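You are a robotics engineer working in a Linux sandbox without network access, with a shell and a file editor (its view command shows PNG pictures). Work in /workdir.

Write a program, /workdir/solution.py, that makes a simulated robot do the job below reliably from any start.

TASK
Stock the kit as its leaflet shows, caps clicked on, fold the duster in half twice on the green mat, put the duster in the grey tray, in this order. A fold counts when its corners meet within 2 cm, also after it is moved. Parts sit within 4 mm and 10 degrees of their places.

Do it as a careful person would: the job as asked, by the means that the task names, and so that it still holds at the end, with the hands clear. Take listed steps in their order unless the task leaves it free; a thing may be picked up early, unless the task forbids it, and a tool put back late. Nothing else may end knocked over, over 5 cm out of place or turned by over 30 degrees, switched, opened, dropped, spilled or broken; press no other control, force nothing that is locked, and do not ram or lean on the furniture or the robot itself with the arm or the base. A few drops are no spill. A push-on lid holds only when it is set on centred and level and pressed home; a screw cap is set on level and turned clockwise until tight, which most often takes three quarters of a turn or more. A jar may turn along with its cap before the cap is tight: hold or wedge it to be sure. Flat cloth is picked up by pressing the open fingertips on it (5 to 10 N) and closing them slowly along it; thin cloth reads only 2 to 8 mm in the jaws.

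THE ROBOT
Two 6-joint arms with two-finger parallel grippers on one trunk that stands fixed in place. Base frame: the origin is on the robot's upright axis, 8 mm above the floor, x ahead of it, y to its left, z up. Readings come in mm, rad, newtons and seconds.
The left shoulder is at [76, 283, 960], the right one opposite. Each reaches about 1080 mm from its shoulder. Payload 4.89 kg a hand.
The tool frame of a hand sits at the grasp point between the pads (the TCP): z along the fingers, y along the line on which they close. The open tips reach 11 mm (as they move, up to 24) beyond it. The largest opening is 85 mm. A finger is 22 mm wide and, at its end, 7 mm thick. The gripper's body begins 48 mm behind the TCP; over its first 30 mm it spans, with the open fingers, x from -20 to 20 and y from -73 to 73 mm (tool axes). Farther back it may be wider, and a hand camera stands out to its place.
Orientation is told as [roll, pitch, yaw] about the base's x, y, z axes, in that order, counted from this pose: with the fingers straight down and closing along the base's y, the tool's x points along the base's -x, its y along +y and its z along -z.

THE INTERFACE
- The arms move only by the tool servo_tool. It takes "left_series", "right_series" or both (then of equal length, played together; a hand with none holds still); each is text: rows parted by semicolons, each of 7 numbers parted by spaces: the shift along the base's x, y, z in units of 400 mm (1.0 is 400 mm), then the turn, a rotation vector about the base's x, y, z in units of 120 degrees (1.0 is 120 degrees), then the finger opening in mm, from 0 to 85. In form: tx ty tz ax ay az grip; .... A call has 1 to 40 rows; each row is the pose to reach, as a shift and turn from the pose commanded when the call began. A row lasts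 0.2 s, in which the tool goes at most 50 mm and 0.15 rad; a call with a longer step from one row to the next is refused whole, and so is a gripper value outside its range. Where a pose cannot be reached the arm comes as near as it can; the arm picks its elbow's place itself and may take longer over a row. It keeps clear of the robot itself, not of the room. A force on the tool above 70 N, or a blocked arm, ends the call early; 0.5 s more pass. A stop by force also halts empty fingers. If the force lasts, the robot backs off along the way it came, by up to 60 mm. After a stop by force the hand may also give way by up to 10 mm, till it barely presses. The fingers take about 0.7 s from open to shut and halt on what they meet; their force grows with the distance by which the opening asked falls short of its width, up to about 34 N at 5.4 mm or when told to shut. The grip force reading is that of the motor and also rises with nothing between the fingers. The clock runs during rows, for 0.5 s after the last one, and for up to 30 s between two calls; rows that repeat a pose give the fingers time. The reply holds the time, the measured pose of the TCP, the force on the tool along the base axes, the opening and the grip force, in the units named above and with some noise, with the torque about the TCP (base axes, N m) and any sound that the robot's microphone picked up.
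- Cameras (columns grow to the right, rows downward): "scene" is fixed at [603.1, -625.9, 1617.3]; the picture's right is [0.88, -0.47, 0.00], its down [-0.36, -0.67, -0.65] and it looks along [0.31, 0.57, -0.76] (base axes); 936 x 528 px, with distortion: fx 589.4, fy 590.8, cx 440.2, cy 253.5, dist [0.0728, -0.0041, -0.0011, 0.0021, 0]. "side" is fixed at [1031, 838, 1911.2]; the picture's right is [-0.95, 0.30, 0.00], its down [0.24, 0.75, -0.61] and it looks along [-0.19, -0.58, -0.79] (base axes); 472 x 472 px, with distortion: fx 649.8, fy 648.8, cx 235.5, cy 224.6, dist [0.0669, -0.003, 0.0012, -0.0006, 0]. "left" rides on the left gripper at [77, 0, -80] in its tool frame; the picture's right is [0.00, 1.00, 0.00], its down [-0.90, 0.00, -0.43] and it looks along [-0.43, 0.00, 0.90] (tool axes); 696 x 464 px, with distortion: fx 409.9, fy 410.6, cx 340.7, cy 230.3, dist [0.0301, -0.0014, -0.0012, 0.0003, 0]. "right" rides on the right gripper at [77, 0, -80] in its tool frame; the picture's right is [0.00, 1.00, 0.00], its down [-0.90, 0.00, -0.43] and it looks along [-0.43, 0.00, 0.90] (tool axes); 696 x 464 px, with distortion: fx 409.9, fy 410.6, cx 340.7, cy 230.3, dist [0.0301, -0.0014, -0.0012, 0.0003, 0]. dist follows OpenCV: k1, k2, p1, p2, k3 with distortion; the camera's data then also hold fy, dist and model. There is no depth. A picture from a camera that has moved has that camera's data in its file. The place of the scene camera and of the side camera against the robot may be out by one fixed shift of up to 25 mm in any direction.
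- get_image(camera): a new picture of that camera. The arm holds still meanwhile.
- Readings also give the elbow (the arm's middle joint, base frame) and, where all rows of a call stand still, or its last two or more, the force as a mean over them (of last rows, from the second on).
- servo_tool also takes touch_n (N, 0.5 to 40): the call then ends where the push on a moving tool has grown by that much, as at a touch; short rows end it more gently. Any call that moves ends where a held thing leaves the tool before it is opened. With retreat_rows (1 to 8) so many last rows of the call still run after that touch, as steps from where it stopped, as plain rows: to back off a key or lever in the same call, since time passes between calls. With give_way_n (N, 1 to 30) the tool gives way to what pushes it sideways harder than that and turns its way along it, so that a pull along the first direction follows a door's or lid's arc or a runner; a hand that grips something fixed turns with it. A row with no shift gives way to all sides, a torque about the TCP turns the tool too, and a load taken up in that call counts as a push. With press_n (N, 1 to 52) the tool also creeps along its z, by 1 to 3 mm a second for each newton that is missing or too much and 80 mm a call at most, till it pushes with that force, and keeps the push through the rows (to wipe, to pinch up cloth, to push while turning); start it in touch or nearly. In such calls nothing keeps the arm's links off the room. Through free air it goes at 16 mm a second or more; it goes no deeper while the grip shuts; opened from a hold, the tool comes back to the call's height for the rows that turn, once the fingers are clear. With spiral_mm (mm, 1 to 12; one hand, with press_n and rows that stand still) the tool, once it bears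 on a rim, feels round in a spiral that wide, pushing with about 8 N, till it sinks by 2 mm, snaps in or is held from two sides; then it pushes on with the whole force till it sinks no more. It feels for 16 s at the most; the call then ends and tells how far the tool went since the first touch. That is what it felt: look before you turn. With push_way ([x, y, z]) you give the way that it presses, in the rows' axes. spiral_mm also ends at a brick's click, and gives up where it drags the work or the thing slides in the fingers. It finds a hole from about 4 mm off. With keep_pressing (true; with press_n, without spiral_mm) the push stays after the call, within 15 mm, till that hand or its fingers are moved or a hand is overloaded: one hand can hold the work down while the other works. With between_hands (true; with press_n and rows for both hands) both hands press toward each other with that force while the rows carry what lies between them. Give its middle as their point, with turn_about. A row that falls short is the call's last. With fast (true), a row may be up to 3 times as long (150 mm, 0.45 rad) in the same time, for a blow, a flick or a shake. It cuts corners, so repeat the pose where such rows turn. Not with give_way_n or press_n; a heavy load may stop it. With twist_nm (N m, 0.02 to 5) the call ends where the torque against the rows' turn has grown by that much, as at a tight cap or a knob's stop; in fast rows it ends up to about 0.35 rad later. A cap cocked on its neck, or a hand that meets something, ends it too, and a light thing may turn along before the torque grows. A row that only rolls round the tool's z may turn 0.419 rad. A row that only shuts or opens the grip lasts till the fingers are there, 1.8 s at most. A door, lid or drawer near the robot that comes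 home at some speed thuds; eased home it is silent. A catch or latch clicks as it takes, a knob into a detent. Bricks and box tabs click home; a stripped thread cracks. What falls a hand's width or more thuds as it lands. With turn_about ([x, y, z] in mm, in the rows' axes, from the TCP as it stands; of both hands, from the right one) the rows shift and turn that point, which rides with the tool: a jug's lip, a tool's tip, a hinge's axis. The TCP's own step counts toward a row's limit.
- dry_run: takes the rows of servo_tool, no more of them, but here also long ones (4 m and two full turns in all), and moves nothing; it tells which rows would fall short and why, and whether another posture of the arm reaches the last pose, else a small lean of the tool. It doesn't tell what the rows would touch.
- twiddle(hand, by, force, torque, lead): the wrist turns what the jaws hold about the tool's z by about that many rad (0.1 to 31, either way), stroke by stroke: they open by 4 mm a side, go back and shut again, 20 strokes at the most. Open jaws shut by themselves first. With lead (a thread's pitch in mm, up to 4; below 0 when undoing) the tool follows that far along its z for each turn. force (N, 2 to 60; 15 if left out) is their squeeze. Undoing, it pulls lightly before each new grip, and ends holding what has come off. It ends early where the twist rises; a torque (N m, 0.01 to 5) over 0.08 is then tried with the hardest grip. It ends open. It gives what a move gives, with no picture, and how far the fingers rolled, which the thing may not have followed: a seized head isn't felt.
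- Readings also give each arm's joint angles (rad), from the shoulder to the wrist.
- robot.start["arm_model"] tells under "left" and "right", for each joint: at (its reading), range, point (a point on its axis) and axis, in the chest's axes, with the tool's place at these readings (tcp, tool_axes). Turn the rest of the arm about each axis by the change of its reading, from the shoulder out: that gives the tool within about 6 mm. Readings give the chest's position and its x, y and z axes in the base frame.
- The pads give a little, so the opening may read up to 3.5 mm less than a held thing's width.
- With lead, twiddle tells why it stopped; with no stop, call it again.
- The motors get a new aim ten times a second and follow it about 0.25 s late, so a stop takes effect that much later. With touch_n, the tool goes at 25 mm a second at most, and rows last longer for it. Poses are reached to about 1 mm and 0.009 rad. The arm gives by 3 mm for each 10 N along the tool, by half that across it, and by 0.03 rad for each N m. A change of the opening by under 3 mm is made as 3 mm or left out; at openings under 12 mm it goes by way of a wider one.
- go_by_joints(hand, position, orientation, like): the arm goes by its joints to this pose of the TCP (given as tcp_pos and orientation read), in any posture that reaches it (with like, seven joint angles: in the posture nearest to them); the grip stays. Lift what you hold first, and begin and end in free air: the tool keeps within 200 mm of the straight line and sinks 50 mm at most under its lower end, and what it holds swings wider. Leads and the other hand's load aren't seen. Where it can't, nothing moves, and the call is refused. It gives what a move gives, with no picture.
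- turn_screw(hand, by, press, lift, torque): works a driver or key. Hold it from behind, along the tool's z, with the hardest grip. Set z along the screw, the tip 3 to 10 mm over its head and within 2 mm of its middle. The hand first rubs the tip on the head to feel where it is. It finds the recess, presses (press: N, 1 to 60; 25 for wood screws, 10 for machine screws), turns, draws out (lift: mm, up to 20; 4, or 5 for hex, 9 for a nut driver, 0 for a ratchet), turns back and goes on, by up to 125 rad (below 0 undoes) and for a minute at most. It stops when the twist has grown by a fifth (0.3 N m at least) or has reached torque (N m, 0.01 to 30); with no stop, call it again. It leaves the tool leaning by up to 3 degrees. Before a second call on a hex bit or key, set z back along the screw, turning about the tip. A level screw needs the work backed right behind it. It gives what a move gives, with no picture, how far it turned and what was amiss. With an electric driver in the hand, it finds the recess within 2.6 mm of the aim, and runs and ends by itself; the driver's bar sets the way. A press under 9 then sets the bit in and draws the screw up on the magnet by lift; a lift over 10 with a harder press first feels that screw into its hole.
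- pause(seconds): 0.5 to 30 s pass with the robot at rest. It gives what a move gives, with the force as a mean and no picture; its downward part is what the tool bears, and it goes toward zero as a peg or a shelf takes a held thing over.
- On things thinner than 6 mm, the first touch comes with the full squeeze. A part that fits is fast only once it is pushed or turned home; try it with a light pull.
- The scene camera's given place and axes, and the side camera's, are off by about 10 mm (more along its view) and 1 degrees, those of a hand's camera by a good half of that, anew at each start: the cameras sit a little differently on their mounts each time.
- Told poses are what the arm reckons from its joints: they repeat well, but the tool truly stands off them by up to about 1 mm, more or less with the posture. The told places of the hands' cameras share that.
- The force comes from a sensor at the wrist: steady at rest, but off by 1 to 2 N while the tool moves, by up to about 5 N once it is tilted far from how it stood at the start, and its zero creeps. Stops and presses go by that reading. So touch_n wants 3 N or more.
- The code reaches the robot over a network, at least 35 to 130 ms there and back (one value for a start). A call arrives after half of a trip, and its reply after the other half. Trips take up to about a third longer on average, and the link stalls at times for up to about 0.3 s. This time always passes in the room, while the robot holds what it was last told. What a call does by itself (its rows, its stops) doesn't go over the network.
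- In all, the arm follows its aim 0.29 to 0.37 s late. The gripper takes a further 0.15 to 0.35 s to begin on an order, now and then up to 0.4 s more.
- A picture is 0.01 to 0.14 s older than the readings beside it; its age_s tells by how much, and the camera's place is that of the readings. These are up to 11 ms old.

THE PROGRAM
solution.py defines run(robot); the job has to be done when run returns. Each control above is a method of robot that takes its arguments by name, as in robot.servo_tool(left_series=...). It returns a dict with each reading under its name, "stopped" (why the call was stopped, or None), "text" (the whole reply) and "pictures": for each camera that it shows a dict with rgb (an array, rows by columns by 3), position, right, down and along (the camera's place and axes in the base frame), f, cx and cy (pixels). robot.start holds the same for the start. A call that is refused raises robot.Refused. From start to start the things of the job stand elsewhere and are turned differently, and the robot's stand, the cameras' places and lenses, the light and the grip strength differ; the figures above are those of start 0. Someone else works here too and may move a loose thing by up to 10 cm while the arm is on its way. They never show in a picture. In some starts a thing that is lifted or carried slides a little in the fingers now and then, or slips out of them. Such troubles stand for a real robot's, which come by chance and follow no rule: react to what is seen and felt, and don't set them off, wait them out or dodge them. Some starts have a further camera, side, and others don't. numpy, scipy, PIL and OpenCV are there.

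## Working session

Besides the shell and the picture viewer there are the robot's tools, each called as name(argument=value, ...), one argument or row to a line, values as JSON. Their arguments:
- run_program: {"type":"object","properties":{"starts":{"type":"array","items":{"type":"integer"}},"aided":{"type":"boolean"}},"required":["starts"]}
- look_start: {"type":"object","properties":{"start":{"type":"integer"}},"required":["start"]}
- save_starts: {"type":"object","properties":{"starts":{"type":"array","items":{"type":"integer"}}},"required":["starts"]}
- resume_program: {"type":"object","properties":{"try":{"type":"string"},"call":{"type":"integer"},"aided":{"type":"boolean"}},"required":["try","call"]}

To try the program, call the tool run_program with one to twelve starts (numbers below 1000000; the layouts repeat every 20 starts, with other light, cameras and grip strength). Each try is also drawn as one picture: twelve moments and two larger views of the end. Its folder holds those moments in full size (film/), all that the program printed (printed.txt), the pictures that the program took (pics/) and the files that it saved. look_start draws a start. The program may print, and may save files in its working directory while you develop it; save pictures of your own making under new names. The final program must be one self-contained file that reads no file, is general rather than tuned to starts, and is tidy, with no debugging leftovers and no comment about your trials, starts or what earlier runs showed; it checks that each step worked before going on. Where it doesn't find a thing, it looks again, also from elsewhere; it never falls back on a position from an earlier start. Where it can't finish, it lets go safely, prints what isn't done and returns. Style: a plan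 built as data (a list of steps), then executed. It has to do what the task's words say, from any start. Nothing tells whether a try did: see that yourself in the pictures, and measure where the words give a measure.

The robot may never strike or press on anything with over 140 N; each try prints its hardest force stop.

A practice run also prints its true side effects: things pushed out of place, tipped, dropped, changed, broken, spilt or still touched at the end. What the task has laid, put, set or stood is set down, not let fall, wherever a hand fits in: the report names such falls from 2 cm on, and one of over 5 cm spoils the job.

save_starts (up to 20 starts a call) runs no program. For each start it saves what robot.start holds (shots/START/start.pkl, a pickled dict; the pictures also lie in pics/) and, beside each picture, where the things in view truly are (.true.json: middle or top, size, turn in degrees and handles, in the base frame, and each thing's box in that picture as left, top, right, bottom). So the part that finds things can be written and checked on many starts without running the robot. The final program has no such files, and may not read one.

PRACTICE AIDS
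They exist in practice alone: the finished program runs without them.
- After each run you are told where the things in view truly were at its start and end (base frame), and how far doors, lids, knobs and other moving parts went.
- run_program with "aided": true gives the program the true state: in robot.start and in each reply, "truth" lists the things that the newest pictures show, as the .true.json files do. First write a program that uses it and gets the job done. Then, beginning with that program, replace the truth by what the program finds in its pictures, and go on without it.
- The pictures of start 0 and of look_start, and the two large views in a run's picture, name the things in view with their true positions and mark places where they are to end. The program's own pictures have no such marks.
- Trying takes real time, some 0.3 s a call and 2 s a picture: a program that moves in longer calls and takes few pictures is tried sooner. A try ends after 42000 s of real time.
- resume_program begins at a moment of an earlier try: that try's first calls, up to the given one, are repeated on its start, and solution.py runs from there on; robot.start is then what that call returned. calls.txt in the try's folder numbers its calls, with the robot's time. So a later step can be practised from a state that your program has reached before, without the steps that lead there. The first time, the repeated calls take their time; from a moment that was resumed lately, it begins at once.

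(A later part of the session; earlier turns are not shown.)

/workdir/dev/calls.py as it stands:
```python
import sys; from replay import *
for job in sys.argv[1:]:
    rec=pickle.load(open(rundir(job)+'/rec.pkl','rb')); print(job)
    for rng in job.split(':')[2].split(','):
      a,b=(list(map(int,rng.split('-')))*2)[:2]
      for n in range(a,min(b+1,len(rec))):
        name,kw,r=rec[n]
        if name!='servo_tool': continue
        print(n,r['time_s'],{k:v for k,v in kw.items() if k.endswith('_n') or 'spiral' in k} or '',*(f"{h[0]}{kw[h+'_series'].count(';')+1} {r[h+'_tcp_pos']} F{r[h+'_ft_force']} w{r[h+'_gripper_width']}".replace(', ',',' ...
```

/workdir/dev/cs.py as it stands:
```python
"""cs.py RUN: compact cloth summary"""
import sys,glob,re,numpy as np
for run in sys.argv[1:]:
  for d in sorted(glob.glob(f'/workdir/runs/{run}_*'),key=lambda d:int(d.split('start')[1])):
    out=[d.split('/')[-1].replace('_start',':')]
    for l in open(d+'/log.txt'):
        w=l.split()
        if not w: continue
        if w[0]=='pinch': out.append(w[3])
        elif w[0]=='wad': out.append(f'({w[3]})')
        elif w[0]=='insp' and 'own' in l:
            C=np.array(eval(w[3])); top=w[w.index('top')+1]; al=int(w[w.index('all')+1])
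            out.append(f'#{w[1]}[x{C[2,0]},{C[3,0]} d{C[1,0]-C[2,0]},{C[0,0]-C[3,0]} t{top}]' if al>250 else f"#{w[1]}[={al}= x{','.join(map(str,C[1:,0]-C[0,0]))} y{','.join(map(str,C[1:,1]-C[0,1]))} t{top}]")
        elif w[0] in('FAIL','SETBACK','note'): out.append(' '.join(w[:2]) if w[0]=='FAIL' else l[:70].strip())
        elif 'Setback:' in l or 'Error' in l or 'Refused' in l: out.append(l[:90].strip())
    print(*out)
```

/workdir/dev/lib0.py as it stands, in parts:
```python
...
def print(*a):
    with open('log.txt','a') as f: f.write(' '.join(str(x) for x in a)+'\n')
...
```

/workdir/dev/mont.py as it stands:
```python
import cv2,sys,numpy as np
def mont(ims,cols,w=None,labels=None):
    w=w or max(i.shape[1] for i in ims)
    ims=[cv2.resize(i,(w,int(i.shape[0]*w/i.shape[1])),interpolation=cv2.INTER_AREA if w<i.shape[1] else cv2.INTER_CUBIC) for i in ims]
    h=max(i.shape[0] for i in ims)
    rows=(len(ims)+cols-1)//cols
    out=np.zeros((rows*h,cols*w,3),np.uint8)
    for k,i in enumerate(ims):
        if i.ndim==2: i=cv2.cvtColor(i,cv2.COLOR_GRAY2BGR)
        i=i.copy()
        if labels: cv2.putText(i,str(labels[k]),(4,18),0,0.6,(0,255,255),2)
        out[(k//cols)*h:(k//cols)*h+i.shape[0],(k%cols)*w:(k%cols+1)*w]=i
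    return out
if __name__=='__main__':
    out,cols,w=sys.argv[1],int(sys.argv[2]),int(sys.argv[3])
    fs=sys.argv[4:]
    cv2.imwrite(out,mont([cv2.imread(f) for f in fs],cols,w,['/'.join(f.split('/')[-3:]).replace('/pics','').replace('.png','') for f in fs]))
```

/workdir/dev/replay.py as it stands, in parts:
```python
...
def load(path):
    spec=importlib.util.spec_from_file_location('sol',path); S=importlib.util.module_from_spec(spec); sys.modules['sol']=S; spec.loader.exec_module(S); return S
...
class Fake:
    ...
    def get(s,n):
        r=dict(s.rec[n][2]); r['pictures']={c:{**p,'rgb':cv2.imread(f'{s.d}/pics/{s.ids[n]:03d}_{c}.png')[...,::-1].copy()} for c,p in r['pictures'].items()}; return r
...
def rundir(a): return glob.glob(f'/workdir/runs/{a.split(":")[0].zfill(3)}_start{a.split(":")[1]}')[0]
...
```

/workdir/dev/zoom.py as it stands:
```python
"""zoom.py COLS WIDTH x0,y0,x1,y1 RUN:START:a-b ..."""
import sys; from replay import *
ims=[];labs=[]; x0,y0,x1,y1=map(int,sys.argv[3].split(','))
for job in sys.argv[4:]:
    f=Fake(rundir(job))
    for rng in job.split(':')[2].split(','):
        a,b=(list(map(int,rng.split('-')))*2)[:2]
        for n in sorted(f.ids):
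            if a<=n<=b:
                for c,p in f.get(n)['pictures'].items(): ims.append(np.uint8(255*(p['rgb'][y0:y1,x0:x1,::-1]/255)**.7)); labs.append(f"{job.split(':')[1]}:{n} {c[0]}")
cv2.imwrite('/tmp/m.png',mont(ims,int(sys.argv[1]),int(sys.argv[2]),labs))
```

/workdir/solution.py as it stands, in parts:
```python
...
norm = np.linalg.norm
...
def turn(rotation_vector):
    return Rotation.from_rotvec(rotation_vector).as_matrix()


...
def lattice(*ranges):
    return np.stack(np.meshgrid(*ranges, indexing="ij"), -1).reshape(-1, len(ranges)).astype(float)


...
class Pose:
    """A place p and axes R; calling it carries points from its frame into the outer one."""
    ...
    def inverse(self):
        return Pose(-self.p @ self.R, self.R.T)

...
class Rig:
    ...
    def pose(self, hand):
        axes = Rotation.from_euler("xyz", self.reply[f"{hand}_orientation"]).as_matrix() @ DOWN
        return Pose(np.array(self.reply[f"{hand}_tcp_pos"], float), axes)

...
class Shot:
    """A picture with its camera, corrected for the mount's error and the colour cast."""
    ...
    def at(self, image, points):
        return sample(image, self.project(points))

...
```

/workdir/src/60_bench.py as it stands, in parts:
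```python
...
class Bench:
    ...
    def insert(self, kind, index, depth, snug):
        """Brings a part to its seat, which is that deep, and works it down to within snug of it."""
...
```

```bash
cd /workdir/dev && python3 calls.py 043:10:41-43,52-57 042:10:52-57 041:10:55-56 043:18:52-56; python3 - <<'E'
import pickle
rec=pickle.load(open('/workdir/runs/043_start10/rec.pkl','rb'))
for n in (55,56): print(rec[n][2]['text'])
E
```

```text
043:10:41-43,52-57
41 76.6  r2 [546.7,-594.5,784.3] F[-0.3,0.1,0.4] w39.9 
42 78.5 {'touch_n': 4} r1 [546.5,-594.4,769.7] F[-1.0,0.5,2.2] w39.9 stopped in row 1 (right hand): t
43 86.8 {'press_n': 7} r13 [547.1,-594.4,771.0] F[-0.3,-0.3,4.5] w2.7 
52 106.3  l12 [580.1,-224.5,777.2] F[-1.5,-0.4,-0.2] w2.7 r12 [517.4,-523.3,779.0] F[-0.6,0.7,5.0] w2.7 
53 107.5 {'touch_n': 4} l1 [579.8,-224.2,773.0] F[-1.8,0.0,1.4] w2.7 stopped in row 1 (left hand): th
54 111.1 {'press_n': 4} l14 [559.2,-214.8,770.0] F[-0.6,-0.8,3.1] w44.7 
55 112.2 {'touch_n': 4} r1 [517.8,-523.2,778.8] F[0.1,0.9,3.0] w2.7 stopped in row 1 (right hand): t
56 115.8 {'press_n': 4} r14 [494.8,-523.3,771.1] F[-0.7,-0.4,0.9] w44.1 
57 118.5  l10 [569.3,-171.0,922.8] F[-1.2,-1.2,-0.2] w44.7 r10 [484.5,-568.6,923.0] F[-0.6,0.4,0.4] w44.1 
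042:10:52-57
52 110.2  l12 [579.4,-223.2,776.9] F[-1.1,-0.1,-0.1] w2.7 r12 [516.9,-523.2,779.4] F[0.4,-1.1,7.9] w2.4 
53 111.5 {'touch_n': 4} l1 [579.3,-224.2,772.9] F[-2.4,-0.7,1.8] w2.7 stopped in row 1 (left hand): th
54 115.0 {'press_n': 4} l14 [558.8,-214.3,769.8] F[-0.6,-0.3,4.4] w44.7 
55 116.2 {'touch_n': 4} r1 [517.7,-524.1,778.5] F[-0.6,0.2,0.4] w2.4 stopped in row 1 (right hand): t
56 119.7 {'press_n': 4} r14 [494.7,-523.9,771.3] F[-0.8,-0.1,1.2] w44.1 
57 122.5  l10 [568.6,-169.8,922.6] F[-1.0,-0.9,0.1] w44.4 r10 [483.7,-566.4,922.8] F[-0.6,-0.1,-0.1] w44.1 
041:10:55-56
55 116.8 {'touch_n': 4} r1 [516.0,-524.4,776.9] F[-0.7,0.4,-0.1] w2.7 stopped in row 1 (right hand): t
56 120.4 {'press_n': 4} r14 [493.7,-524.2,769.8] F[0.4,-0.1,1.7] w44.1 
043:18:52-56
52 110.0  l12 [461.0,136.2,776.3] F[-0.2,-0.2,-0.1] w2.6 r12 [511.5,-164.7,776.8] F[0.6,0.5,1.7] w2.6 
53 111.4 {'touch_n': 4} l1 [461.0,136.4,771.3] F[-0.7,-0.1,1.9] w2.6 stopped in row 1 (left hand): th
54 115.0 {'press_n': 4} l14 [438.8,137.7,768.6] F[1.5,-0.4,3.4] w44.9 
55 116.3 {'touch_n': 4} r1 [512.3,-164.4,772.7] F[0.3,0.0,2.6] w2.6 stopped in row 1 (right hand): t
56 119.9 {'press_n': 4} r14 [491.0,-172.8,768.9] F[0.6,0.2,2.6] w43.9 
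time_s: 112.2
left_tcp_pos: [559.3, -214.9, 770.0]
left_orientation: [0.004, 0.0, -1.775]
left_ft_force: [-1.5, -0.1, 3.1]
left_torque: [0.11, -0.18, 0.0]
left_gripper_width: 44.4
left_gripper_force: 0.0
left_joint angles: [0.738, 0.974, 0.0, 1.096, 2.072, 1.573, -1.037]
left_elbow: [314.9, 177.9, 1198.9]
right_tcp_pos: [517.8, -523.2, 778.8]
right_orientation: [0.003, 0.003, 1.363]
right_ft_force: [0.1, 0.9, 3.0]
right_torque: [0.01, 0.0, 0.01]
right_gripper_width: 2.7
right_gripper_force: 9.5
right_joint angles: [-0.508, 0.36, 0.0, 2.244, 2.601, 1.576, -1.873]
right_elbow: [194.0, -487.0, 1357.9]
right joints allow a turn about the tool's z of: [4.887, -1.047]
chest position: [0.4, -0.2, 960.1]
chest axes: [[1.0, 0.0, -0.0002], [0.0, 1.0, 0.0002], [0.0002, -0.0002, 1.0]]
stopped in row 1 (right hand): the force on the tool changed by as much as was asked; the commanded pose now lies on the row's line, as far along as the tool got
time_s: 115.8
left_tcp_pos: [559.1, -214.8, 770.4]
left_orientation: [0.002, 0.0, -1.775]
left_ft_force: [-1.0, -0.7, 1.1]
left_mean force: [-1.02, -0.65, 1.13]
left_torque: [0.13, -0.15, -0.01]
left_gripper_width: 44.4
left_gripper_force: 0.1
left_joint angles: [0.738, 0.974, 0.0, 1.094, 2.07, 1.573, -1.037]
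left_elbow: [314.9, 177.9, 1198.9]
right_tcp_pos: [494.8, -523.3, 771.1]
right_orientation: [0.002, 0.003, 1.363]
right_ft_force: [-0.7, -0.4, 0.9]
right_mean force: [-0.48, -0.08, 0.6]
right_torque: [0.07, -0.11, 0.02]
right_gripper_width: 44.1
right_gripper_force: 0.2
right_joint angles: [-0.536, 0.346, 0.0, 2.311, 2.655, 1.574, -1.899]
right_elbow: [187.0, -487.0, 1360.0]
right joints allow a turn about the tool's z of: [4.887, -1.047]
chest position: [0.2, -0.1, 960.1]
chest axes: [[1.0, 0.0, 0.0], [0.0, 1.0, 0.0], [0.0, 0.0, 1.0]]
```

```bash
cd /workdir/dev && python3 cs.py 038 039 040 041 042 | sed -E 's/ x-?[0-9]+,-?[0-9]+,-?[0-9]+ y-?[0-9]+,-?[0-9]+,-?[0-9]+//g; s/x-[0-9]+,-[0-9]+ //' | cut -c1-200; cat st.py state.py
```

```text
038:2 3.5 2.9 #64[d4,-4 t17] note p 10.0 4.4 4.8 #95[=16= t17] (7.3) (6.4) (6.8) 5.9 4.0 #128[=11= t21]
038:5 2.4 2.7 #64[d-1,-1 t14] note p 9.25 2.7 note p 8.0 note p 8.75 note p 9.125 note p 9.25 note p 10.75 3.6 4.1 #136[=29= t30] 3.6 (20.7) 4.1 #164[=28= t35]
038:10 3.3 2.7 #64[d-1,3 t13] note p 9.5 2.7 (6.9) (7.5) 2.4 #101[=18= t27] 2.4 3.6 #125[=15= t21]
038:13 2.8 3.1 #64[d3,2 t14] note p 11.5 3.8 4.9 #95[=13= t19] (6.6) (7.3) (6.6) 5.6 3.8 #128[=9= t23]
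038:18 2.6 2.6 #64[d-1,-2 t23] note p 11.5 3.3 5.3 #95[=16= t27] 4.3 2.6 #119[=13= t29]
039:5 2.7 2.7 #64[d3,0 t13] note p 10.75 4.1 (6.5) 2.0 2.7 2.7 #120[x-196,-198 d0,-7 t16] note p 6.25 2.7 (6.5) (6.8) 2.0 2.7 2.7 FAIL 164 <run_path>.Setback: the duster's corner is not where it shoul
039:10 2.7 2.7 #64[d3,5 t12] note p 9.25 3.6 3.9 2.7 2.7 #117[x-198,-204 d2,6 t17] note p 17.75 3.9 3.3 2.4 2.7 #170[x-195,-202 d4,8 t14] note p 15.75 2.7 3.3 2.7 2.7 #223[x-199,-202 d1,6 t16] note p 
039:15 2.4 3.5 #64[d3,6 t17] note p 14.0 4.1 4.9 3.2 2.4 #122[x-188,-192 d2,6 t18] note p 25.25 4.1 5.1 FAIL 144 <run_path>.Setback: a hand was held up: stopped in row 10 (left hand): the arm was bloc
039:27 3.2 2.8 #64[d7,5 t14] note p 11.5 3.9 (7.6) (7.1) (7.1) 2.1 2.8 2.8 #126[x-197,-203 d18,5 t26] note p 14.875 6.0 (8.1) (8.1) 2.1 2.3 (9.7) 2.8 #188[x-146,-199 d-6,4 t29] note p 20.75 2.3 (7.6) 
040:1 3.2 3.2 #64[d6,4 t14] (7.5) (6.8) (8.1) (7.2)
040:9 2.7 2.7 #64[d5,-3 t26] (6.3) (6.3) (6.9)
040:13 3.1 2.8 #64[d4,4 t12] (7.7) (7.3) (7.3) FAIL 119 <run_path>.Setback: the duster's edge is not where it should be
040:15 3.2 2.4 #64[d4,0 t15] (7.6) (7.3) (7.3)
041:0 2.7 2.7 #64[d-10,3 t15] note p 4.875 note p 10.0 3.1 (6.3) FAIL 88 TypeError: _() got an unexpected keyword argument 'squeezes'
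041:5 2.7 2.7 #64[d-1,5 t12] note p 12.625 2.7 (6.8) FAIL 81 TypeError: _() got an unexpected keyword argument 'squeezes'
041:10 2.7 2.7 #64[d9,5 t17] note p 13.25 0.9 note p 11.0 3.6 (6.9) FAIL 94 TypeError: _() got an unexpected keyword argument 'squeezes'
041:15 2.4 3.2 #64[d4,-3 t15] note p 12.25 1.6 note p 8.25 4.1 (7.3) FAIL 94 TypeError: _() got an unexpected keyword argument 'squeezes'
041:17 2.8 2.8 #64[d1,-1 t14] note p 10.5 4.0 (6.8) FAIL 81 TypeError: _() got an unexpected keyword argument 'squeezes'
041:18 2.6 2.6 #64[d4,5 t12] note p 14.0 2.6 (6.9) FAIL 81 TypeError: _() got an unexpected keyword argument 'squeezes'
042:0 2.7 2.7 #64[d3,-3 t13] note p 11.25 4.4 (6.3) 6.3 #95[=8= t25] (6.3) (7.1) 3.6 5.2 #125[=24= t26]
042:5 2.7 2.7 #64[d0,-2 t13] note p 9.25 3.6 (6.8) 6.8 #95[=9= t23] (6.8) (6.8) 6.0 3.2 #125[=24= t24]
042:10 2.7 2.4 #64[d30,2 t26] note p 25.5 note p 4.875 note p 9.75 4.5 3.6 #109[=8= t16] 3.6 4.8 #133[=37= t32]
042:15 3.2 2.4 #64[d0,1 t17] note p 9.0 4.1 (7.6) 7.6 #100[=35= t21] FAIL 119 <run_path>.Setback: the left hand gets no hold of the duster
042:17 2.8 2.8 #64[d2,-2 t13] note p 9.0 3.6 (6.4) 6.4 #95[=8= t23] 4.0 5.2 #119[=32= t32]
042:18 2.6 2.6 #64[d-12,2 t22] note p 17.75 note p 8.25 1.3 note p 5.75 note p 9.5 2.3 note p 12.5 3.6 5.9 #135[=35= t25] 3.3 4.0 #159[=40= t28]
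STATES={'035:18:52': {'key': [509.5, -167.3, 775.8], 'mat': ([643.46067, -26.73027, 743.81957], [0.0, 0.0, 0.16421]), 'kit': ([522.50204, 318.72318, 743.81957], [0.0, 0.0, 0.16694]), 'corners': [[438.63822, 80.73258, 743.81957], [548.58059, -224.90638, 743.81957], [856.20694, -99.43017, 743.81957], [753.63796, 180.06241, 743.81957]], 'size': 321.26304, 'trim': {'left': [-0.60553, -2.04244, 0.11627, -6.02187, 7.7319, -0.49176], 'right': [-2.2125, -0.60221, 1.51562, -0.98641, -8.82647, -8.64701]}, 'gain': {'left': [1.1022900342941284, 1.0592800378799438, 1.054260015487671], 'right': [1.077970027923584, 1.0297800302505493, 1.030269980430603]}, 'mount': {'left': ([77.13865, -0.5, -80.75444], [-0.35048, -0.34944, 1.54211]), 'right': ([76.23845, -0.63829, -80.85408], [-0.34848, -0.3498, 1.54191])}, 'opening': {'left': 0.0, 'right': 0.0}}, '032:5:52': {'key': [543.7, -92.4, 766.4], 'mat': ([688.51003, 61.05883, 734.01974], [0.0, 0.0, 0.23309]), 'kit': ([541.20621, 396.62164, 734.01974], [0.0, 0.0, 0.23672]), 'corners': [[480.09491, 127.20743, 734.01974], [617.76249, -166.94837, 734.01974], [912.83187, -13.647, 734.01974], [784.31969, 254.93189, 734.01974]], 'size': 321.24594, 'trim': {'left': [-0.33191, 6.39808, -4.15387, 8.62391, -0.69445, -3.21006], 'right': [5.73554, -3.55648, -0.16073, 5.42488, 9.79233, -2.26524]}, 'gain': {'left': [1.0196800231933594, 1.0765199661254883, 1.1957999467849731], 'right': [1.0250300168991089, 1.0384299755096436, 1.1167999505996704]}, 'mount': {'left': ([77.2, -0.438, -81.00104], [-0.34598, -0.35127, 1.54183]), 'right': ([76.29885, -0.6526, -80.9], [-0.34761, -0.35047, 1.54081])}, 'opening': {'left': 0.0, 'right': 0.0}}, '035:13:64': {'key': [820.5, -223.8, 1012.4], 'mat': ([843.48091, -265.37571, 725.38872], [0.0, 0.0, -0.17895]), 'kit': ([845.33678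, 100.39551, 725.38872], [0.0, 0.0, -0.17713]), 'corners': [[686.55287, -31.10814, 725.38872], [619.72208, -352.82563, 725.38872], [776.48553, -387.77516, 725.38872], [840.36587, -65.5147, 725.38872]], 'size': 320.99184, 'trim': {'left': [-0.90213, -0.85215, -2.83, 11.19247, 5.4206, -0.3438], 'right': [-2.3256, 0.25423, -4.59106, -2.11375, -0.74986, -0.44791]}, 'gain': {'left': [1.1352299451828003, 1.0794099569320679, 1.1217999458312988], 'right': [0.8663899898529053, 0.8391500115394592, 0.8765900135040283]}, 'mount': {'left': ([77.3, -0.6, -81.1], [-0.34874, -0.34834, 1.54364]), 'right': ([76.19905, -0.5524, -80.6], [-0.34809, -0.34804, 1.54252])}, 'opening': {'left': 44.0, 'right': 85.0}}, '035:5:64': {'key': [652.7, 90.9, 1020.8], 'mat': ([688.99183, 60.28222, 733.87977], [0.0, 0.0, 0.23513]), 'kit': ([541.37625, 396.58663, 733.87977], [0.0, 0.0, 0.23604]), 'corners': [[446.67793, 210.1329, 733.87977], [521.75742, -109.70389, 733.87977], [681.49223, -74.52873, 733.87977], [607.8638, 239.48616, 733.87977]], 'size': 321.38361, 'trim': {'left': [-0.21115, 6.39893, -4.14365, 8.56394, -1.56254, -2.89876], 'right': [5.88157, -3.59193, -0.13146, 5.09671, 8.76516, -1.90882]}, 'gain': {'left': [1.0225600004196167, 1.0809400081634521, 1.1962300539016724], 'right': [1.0210200548171997, 1.0365899801254272, 1.1158699989318848]}, 'mount': {'left': ([77.2, -0.438, -81.00104], [-0.34598, -0.35127, 1.54183]), 'right': ([76.29885, -0.6526, -80.9], [-0.34761, -0.35047, 1.54081])}, 'opening': {'left': 44.0, 'right': 85.0}}, '035:27:64': {'key': [577.5, -188.3, 1028.8], 'mat': ([603.01236, -227.21507, 740.98179], [0.0, 0.0, -0.16538]), 'kit': ([598.22589, 139.02808, 740.98179], [0.0, 0.0, -0.16083]), 'corners': [[434.81639, 0.50432, 740.98179], [378.78323, -320.14001, 740.98179], [537.48609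, -353.20662, 740.98179], [593.54889, -23.4382, 740.98179]], 'size': 320.74634, 'trim': {'left': [-1.6034, -2.95248, 11.12231, 5.14766, -1.79107, 7.2765], 'right': [-3.15971, 2.23886, 12.05821, 4.98414, 1.91917, -2.31535]}, 'gain': {'left': [1.1184200048446655, 1.076990008354187, 1.1118899583816528], 'right': [1.0174599885940552, 1.0036900043487549, 1.0707600116729736]}, 'mount': {'left': ([77.20165, -0.7456, -81.0], [-0.35007, -0.34873, 1.54314]), 'right': ([76.3, -0.2, -80.4], [-0.34848, -0.34833, 1.54299])}, 'opening': {'left': 44.0, 'right': 85.0}}, '035:10:64': {'key': [670.7, -401.0, 1032.7], 'mat': ([692.28419, -442.4738, 744.68924], [0.0, 0.0, -0.21337]), 'kit': ([707.67842, -77.45588, 744.68924], [0.0, 0.0, -0.21337]), 'corners': [[538.63573, -202.97519, 744.68924], [468.08819, -523.82453, 744.68924], [623.60822, -564.19801, 744.68924], [695.08195, -238.94503, 744.68924]], 'size': 321.52219, 'trim': {'left': [0.19911, -1.78505, -0.74053, 10.29395, 2.86807, 8.12644], 'right': [0.68685, 2.82196, -3.11482, 2.3593, -0.86818, 9.3295]}, 'gain': {'left': [1.2495800256729126, 1.1820100545883179, 1.1858199834823608], 'right': [1.0056400299072266, 1.0061299800872803, 1.031999945640564]}, 'mount': {'left': ([76.93741, -0.6771, -81.05404], [-0.34824, -0.3483, 1.54363]), 'right': ([76.3, -0.3, -80.8], [-0.34777, -0.34955, 1.54393])}, 'opening': {'left': 44.0, 'right': 85.0}}}
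def resume(robot):
    s=min(STATES.values(),key=lambda s:norm(np.subtract(s['key'],robot.start['right_tcp_pos']))); P=lambda a:Pose(np.array(a[0]),turn(a[1]))
    rig=Rig.__new__(Rig); rig.robot=robot; rig.reply=robot.start; rig.clicked=False; rig.opening=s['opening']
    rig.trim={h:np.array(v) for h,v in s['trim'].items()}; rig.gain={h:np.array(v) for h,v in s['gain'].items()}; rig.mount={h:P(v) for h,v in s['mount'].items()}
    d=Duster(rig,P(s['mat'])); d.corners=np.array(s['corners']); d.size=s['size']; d.mat_size=412
    return rig,d,P(s['kit'])
"""state.py RUN:START:CALL ... -> dev/st.py with rig/duster state at those calls"""
import sys; from replay import *
out={}
for job in sys.argv[1:]:
    d=rundir(job); n=int(job.split(':')[2]); S=load(d+'/solution.py'); S.G['replay']=True; S.log=lambda *a:None
    box={}
    S.after(S.Duster,'__init__')(lambda r,dd,rig,kit,*a: box.update(d=dd,kit=kit))
    f=Fake(d,n)
    try: S.run(f)
    except End: pass
    D=box['d']; r=D.rig; L=lambda a:np.round(a,5).tolist(); P=lambda p:(L(p.p),L(S.Rotation.from_matrix(p.R).as_rotvec()))
    out[job]=dict(key=L(r.reply['right_tcp_pos']),mat=P(D.mat),kit=P(box['kit']),corners=L(D.corners),size=L(D.size),trim={h:L(v) for h,v in r.trim.items()},gain={h:L(v) for h,v in r.gain.items()},mount={h:P(v) for h,v in r.mount.items()},opening={h:float(v) for h,v in r.opening.items()})
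open('/workdir/dev/st.py','w').write('STATES='+repr(out)+'''
def resume(robot):
    s=min(STATES.values(),key=lambda s:norm(np.subtract(s['key'],robot.start['right_tcp_pos']))); P=lambda a:Pose(np.array(a[0]),turn(a[1]))
    rig=Rig.__new__(Rig); rig.robot=robot; rig.reply=robot.start; rig.clicked=False; rig.opening=s['opening']
    rig.trim={h:np.array(v) for h,v in s['trim'].items()}; rig.gain={h:np.array(v) for h,v in s['gain'].items()}; rig.mount={h:P(v) for h,v in s['mount'].items()}
    d=Duster(rig,P(s['mat'])); d.corners=np.array(s['corners']); d.size=s['size']; d.mat_size=412
    return rig,d,P(s['kit'])
''')
```

```bash
cd /workdir/dev && python3 zoom.py 4 450 100,100,600,400 043:0:72-75,82-84 043:5:72-75,82-85 043:10:72-75,82-85 043:17:72-75,82-85 042:15:72-75,82-85 038:10:72-75,86-92
```

```text
(no output)
```

View /tmp/m.png

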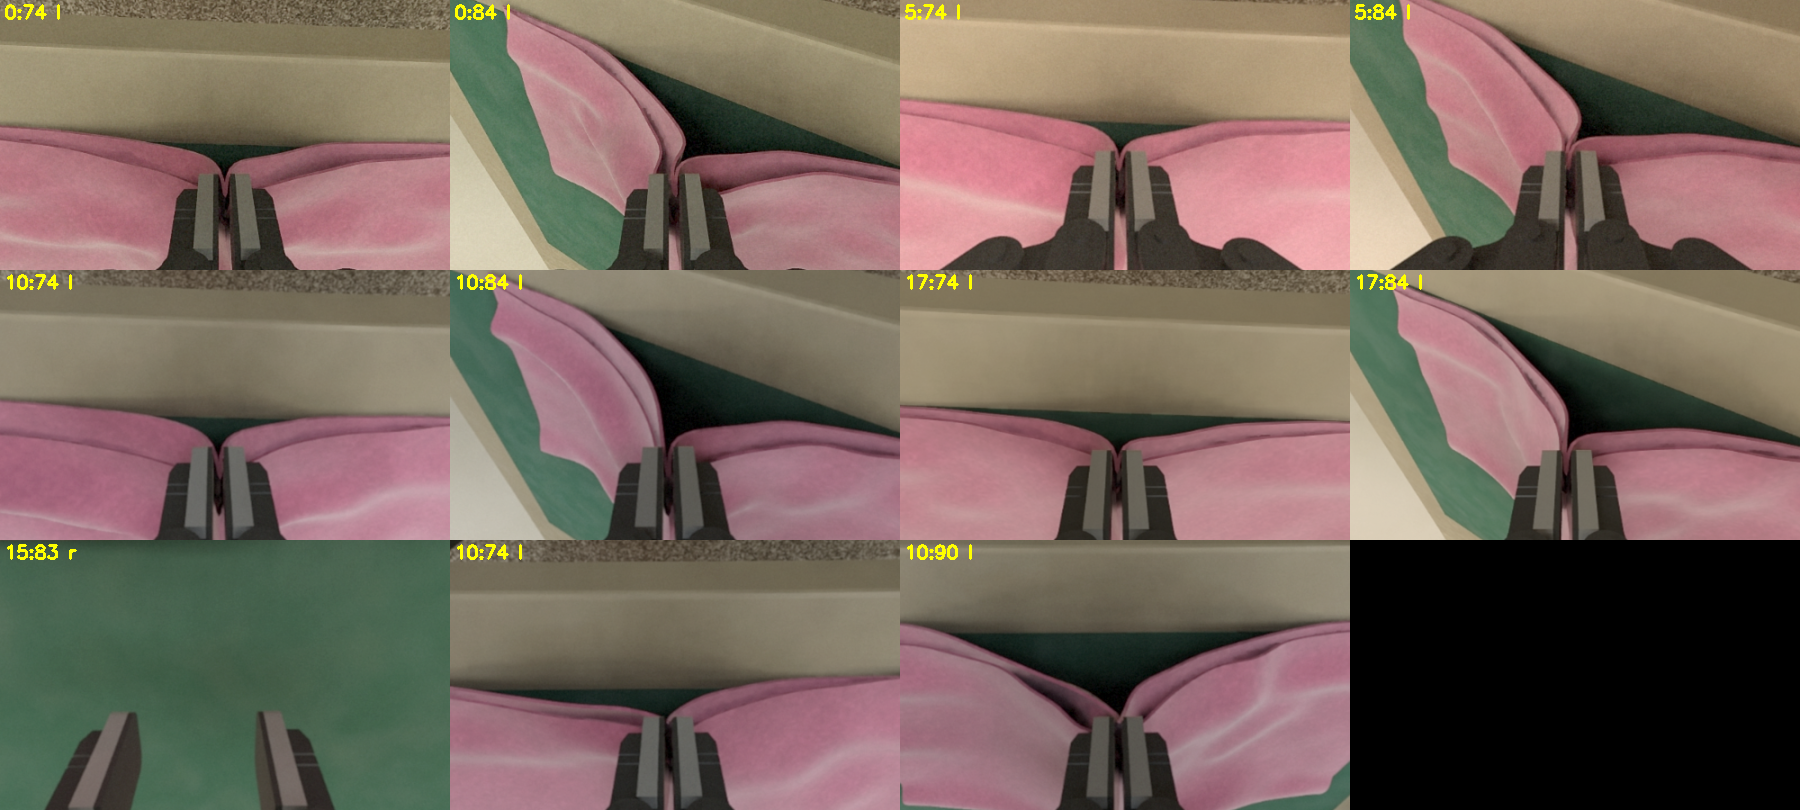

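```bash
cd /workdir && ls shots/0 shots/0/pics; python3 - <<'E'
import json,cv2,numpy as np,glob,sys
sys.path.insert(0,'dev')
ims=[]
for s in list(range(0,20))+list(range(40,60)):
    best=None
    for f in glob.glob(f'shots/{s}/pics/*.true.json')+glob.glob(f'shots/{s}/*.true.json'):
        T=json.load(open(f)); T=T if isinstance(T,list) else T.get('things',T)
        for t in T:
            if 'leaflet' in t['name'] or 'card' in t['name']:
                b=t['box']; a=(b[2]-b[0])*(b[3]-b[1])
                if 'scene' in f or 'left' in f:
                  if best is None or a>best[0]: best=(a,f,b)
    if best:
        im=cv2.imread(best[1].replace('.true.json','.png')); b=[max(0,int(v)) for v in best[2]]
        c=cv2.resize(im[b[1]:b[3],b[0]:b[2]],(180,180),interpolation=cv2.INTER_CUBIC); cv2.putText(c,str(s),(2,14),0,.5,(0,255,255),1); ims.append(c)
while len(ims)%10: ims.append(0*ims[0])
cv2.imwrite('/tmp/m.png',np.vstack([np.hstack(ims[i:i+10]) for i in range(0,len(ims),10)]))
E
```

```text
shots/0:
pics
start.pkl

shots/0/pics:
000_left.json
000_left.png
000_left.true.json
000_right.json
000_right.png
000_right.true.json
000_scene.json
000_scene.png
000_scene.true.json
000_side.json
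000_side.png
000_side.true.jsonTraceback (most recent call last):
  File "<stdin>", line 17, in <module>
    return _nx.concatenate(arrs, 0, dtype=dtype, casting=casting)
           ~~~~~~~~~~~~~~~^^^^^^^^^^^^^^^^^^^^^^^^^^^^^^^^^^^^^^^
ValueError: need at least one array to concatenate
```

View /tmp/m.png

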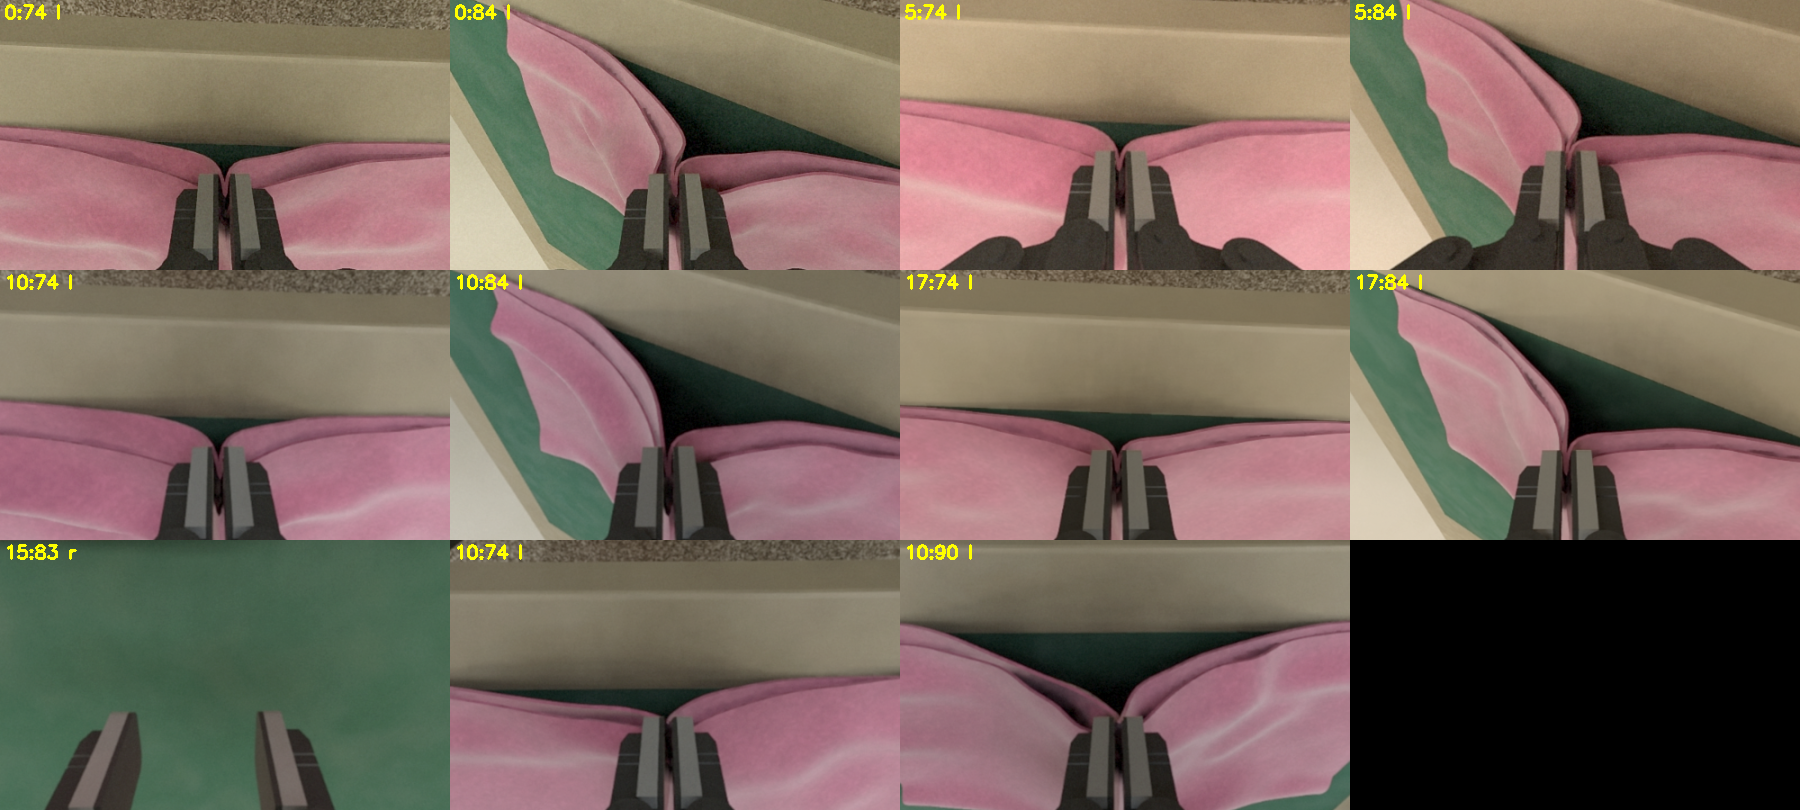

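```bash
cd /workdir && python3 - <<'E'
import json
T=json.load(open('shots/0/pics/000_scene.true.json'))
print(type(T)); T=T if isinstance(T,list) else list(T.values())[0]
for t in T: print(str(t)[:170])
E
ls runs | sed 's/_start/:/' | awk -F: '{a[$1]=a[$1]" "$2} END{for(k in a) print k":"a[k]}' | sort | head -22 | tr '\n' ';'; ls v dev | tr '\n' ' '
```

```text
<class 'dict'>
002: 5;003: 5;004: 5;005: 14;006: 14;007: 14;008: 14;009: 14;010: 14;011: 14;012: 14;013: 14;014: 14;015: 5;016: 0 1 13 18 4 8;017: 1 12 8;018: 13 3;019: 13;020: 13 3;021: 13 3;022: 10 18 2 6 7 9;023: 22 24 27 29;dev: arms.py b.sh c1.py c2.py c3.py c4.py c5.py c6.py c_common.py calls.py crop.py cs.py e1.py e2.py e3.py e4.py ed.py geo.py grab.py last.sh lib0.py mont.py pics.py replay.py s1.py s2.py s3.py s4.py s5.py s6.py show.sh slips.py st.py state.py t1.py t10.py t11.py t12.py t13.py t14.py t15.py t16.py t17.py t18.py t19.py t2.py t20.py t21.py t22.py t23.py t24.py t3.py t4.py t5.py t6.py t7.py t8.py t9.py tail_common.py tr.py truth.py zoom.py  v: a.png b.png Traceback (most recent call last):
  File "<stdin>", line 4, in <module>
TypeError: 'float' object is not iterable
```

```bash
cd /workdir && python3 - <<'E'
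import json
T=json.load(open('shots/0/pics/000_scene.true.json'))
print(T.keys()); L=[v for v in T.values() if isinstance(v,list)][0]
print([t['name'] for t in L])
E
cd dev; cat > t25.py <<'E'
from replay import *
import json
S=load('/workdir/solution.py'); ims=[];labs=[]
for job in ['016:0','016:1','016:13','016:18','016:4','016:8','017:12','021:3','022:10','022:2','022:6','022:7','022:9','023:22','023:24','023:27','023:29','015:5']:
    f=Fake(rundir(job)); n=sorted(f.ids)[5]
    p=list(f.get(n)['pictures'].values())[0]; ims.append(p['rgb'][::-1,::-1,::-1].copy()); labs.append(job)
cv2.imwrite('/tmp/m.png',mont(ims,6,330,labs))
E
python3 t25.py
```

```text
dict_keys(['time_s', 'things'])
['contact cleaner bottle', 'screen cleaner bottle', 'swab tube', 'soft brush', 'brass brush', 'contact pen', 'bottle cap', 'bottle cap', 'bottle cap', 'pen cap', 'duster', 'green mat', 'grey tray', 'small microphone', 'spare battery pack', 'small microphone']Traceback (most recent call last):
  File "/workdir/dev/t25.py", line 5, in <module>
    f=Fake(rundir(job)); n=sorted(f.ids)[5]
  File "/workdir/dev/replay.py", line 11, in __init__
    s.d=d; s.rec=pickle.load(open(d+'/rec.pkl','rb')); s.n=0; s.ids=dict(zip([n for n,r in enumerate(s.rec) if r[2]['pictures']],sorted({int(os.path.basename(f).split('_')[0]) for f in glob.glob(d+'/pics/*.png')}))); s.start=s.get(0); s.last=last
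                             ~~~~^^^^^^^^^^^^^^^^^^^
FileNotFoundError: [Errno 2] No such file or directory: '/workdir/runs/016_start0/rec.pkl'
```

View /tmp/m.png

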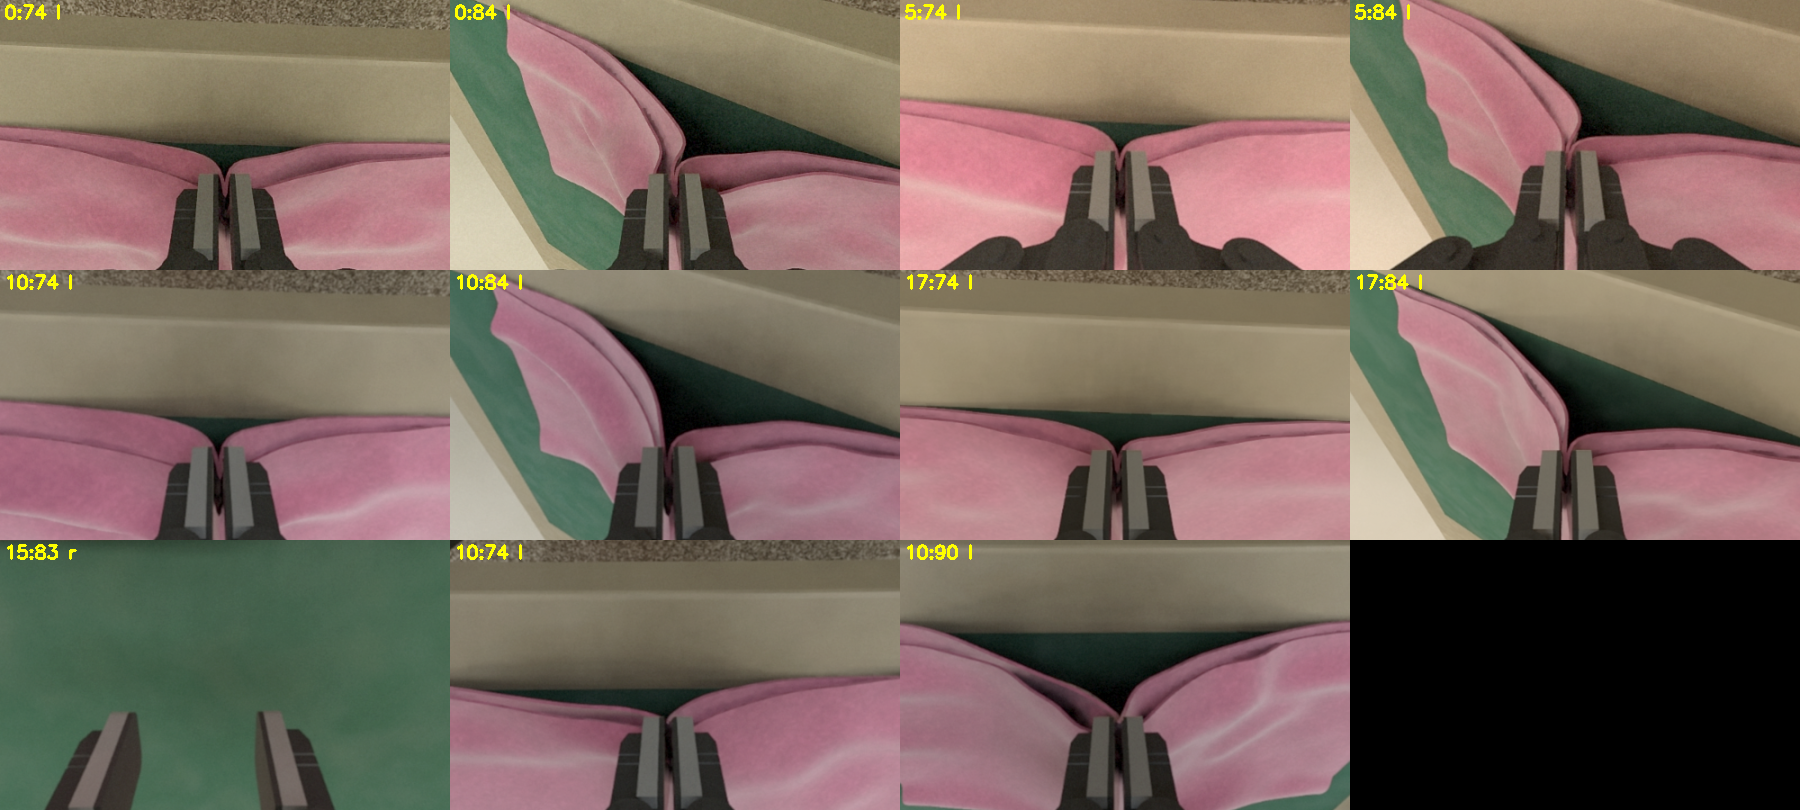

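```bash
cd /workdir/dev; rm -f /tmp/m.png; cat > t25.py <<'E'
from replay import *
import json
S=load('/workdir/solution.py'); ims=[];labs=[]
for s in list(range(20))+list(range(40,60)):
    st=pickle.load(open(f'/workdir/shots/{s}/start.pkl','rb')); T=json.load(open(f'/workdir/shots/{s}/pics/000_scene.true.json'))['things']
    t=[t for t in T if t['name']=='grey tray']
    if not t: continue
    kit=S.Pose(np.array(t[0]['top']),S.turn(S.Z*np.radians((t[0]['yaw']+45)%90-45)))
    best=None
    for c,p in st['pictures'].items():
        sh=S.Shot(p); g=S.lattice(np.arange(200,-1,-1.0),np.arange(60,-240,-1.0))
        P=kit(np.c_[300+g[:,0]*0.3,g[:,1],g[:,0]]); im=sh.at(sh.rgb,P).reshape(201,300,3)
        v=kit.inverse(sh.pose.p)-[300,-100,60]; q=np.isfinite(im).mean()**3*(-v[0]+0.3*v[2])/np.linalg.norm(v)**3*p['f']**2
        if best is None or q>best[0]: best=(q,im)
    ims.append((np.nan_to_num(best[1])[...,::-1]*255).astype(np.uint8)); labs.append(str(s))
cv2.imwrite('/tmp/m.png',mont(ims,8,220,labs))
E
python3 t25.py
```

```text
(no output)
```

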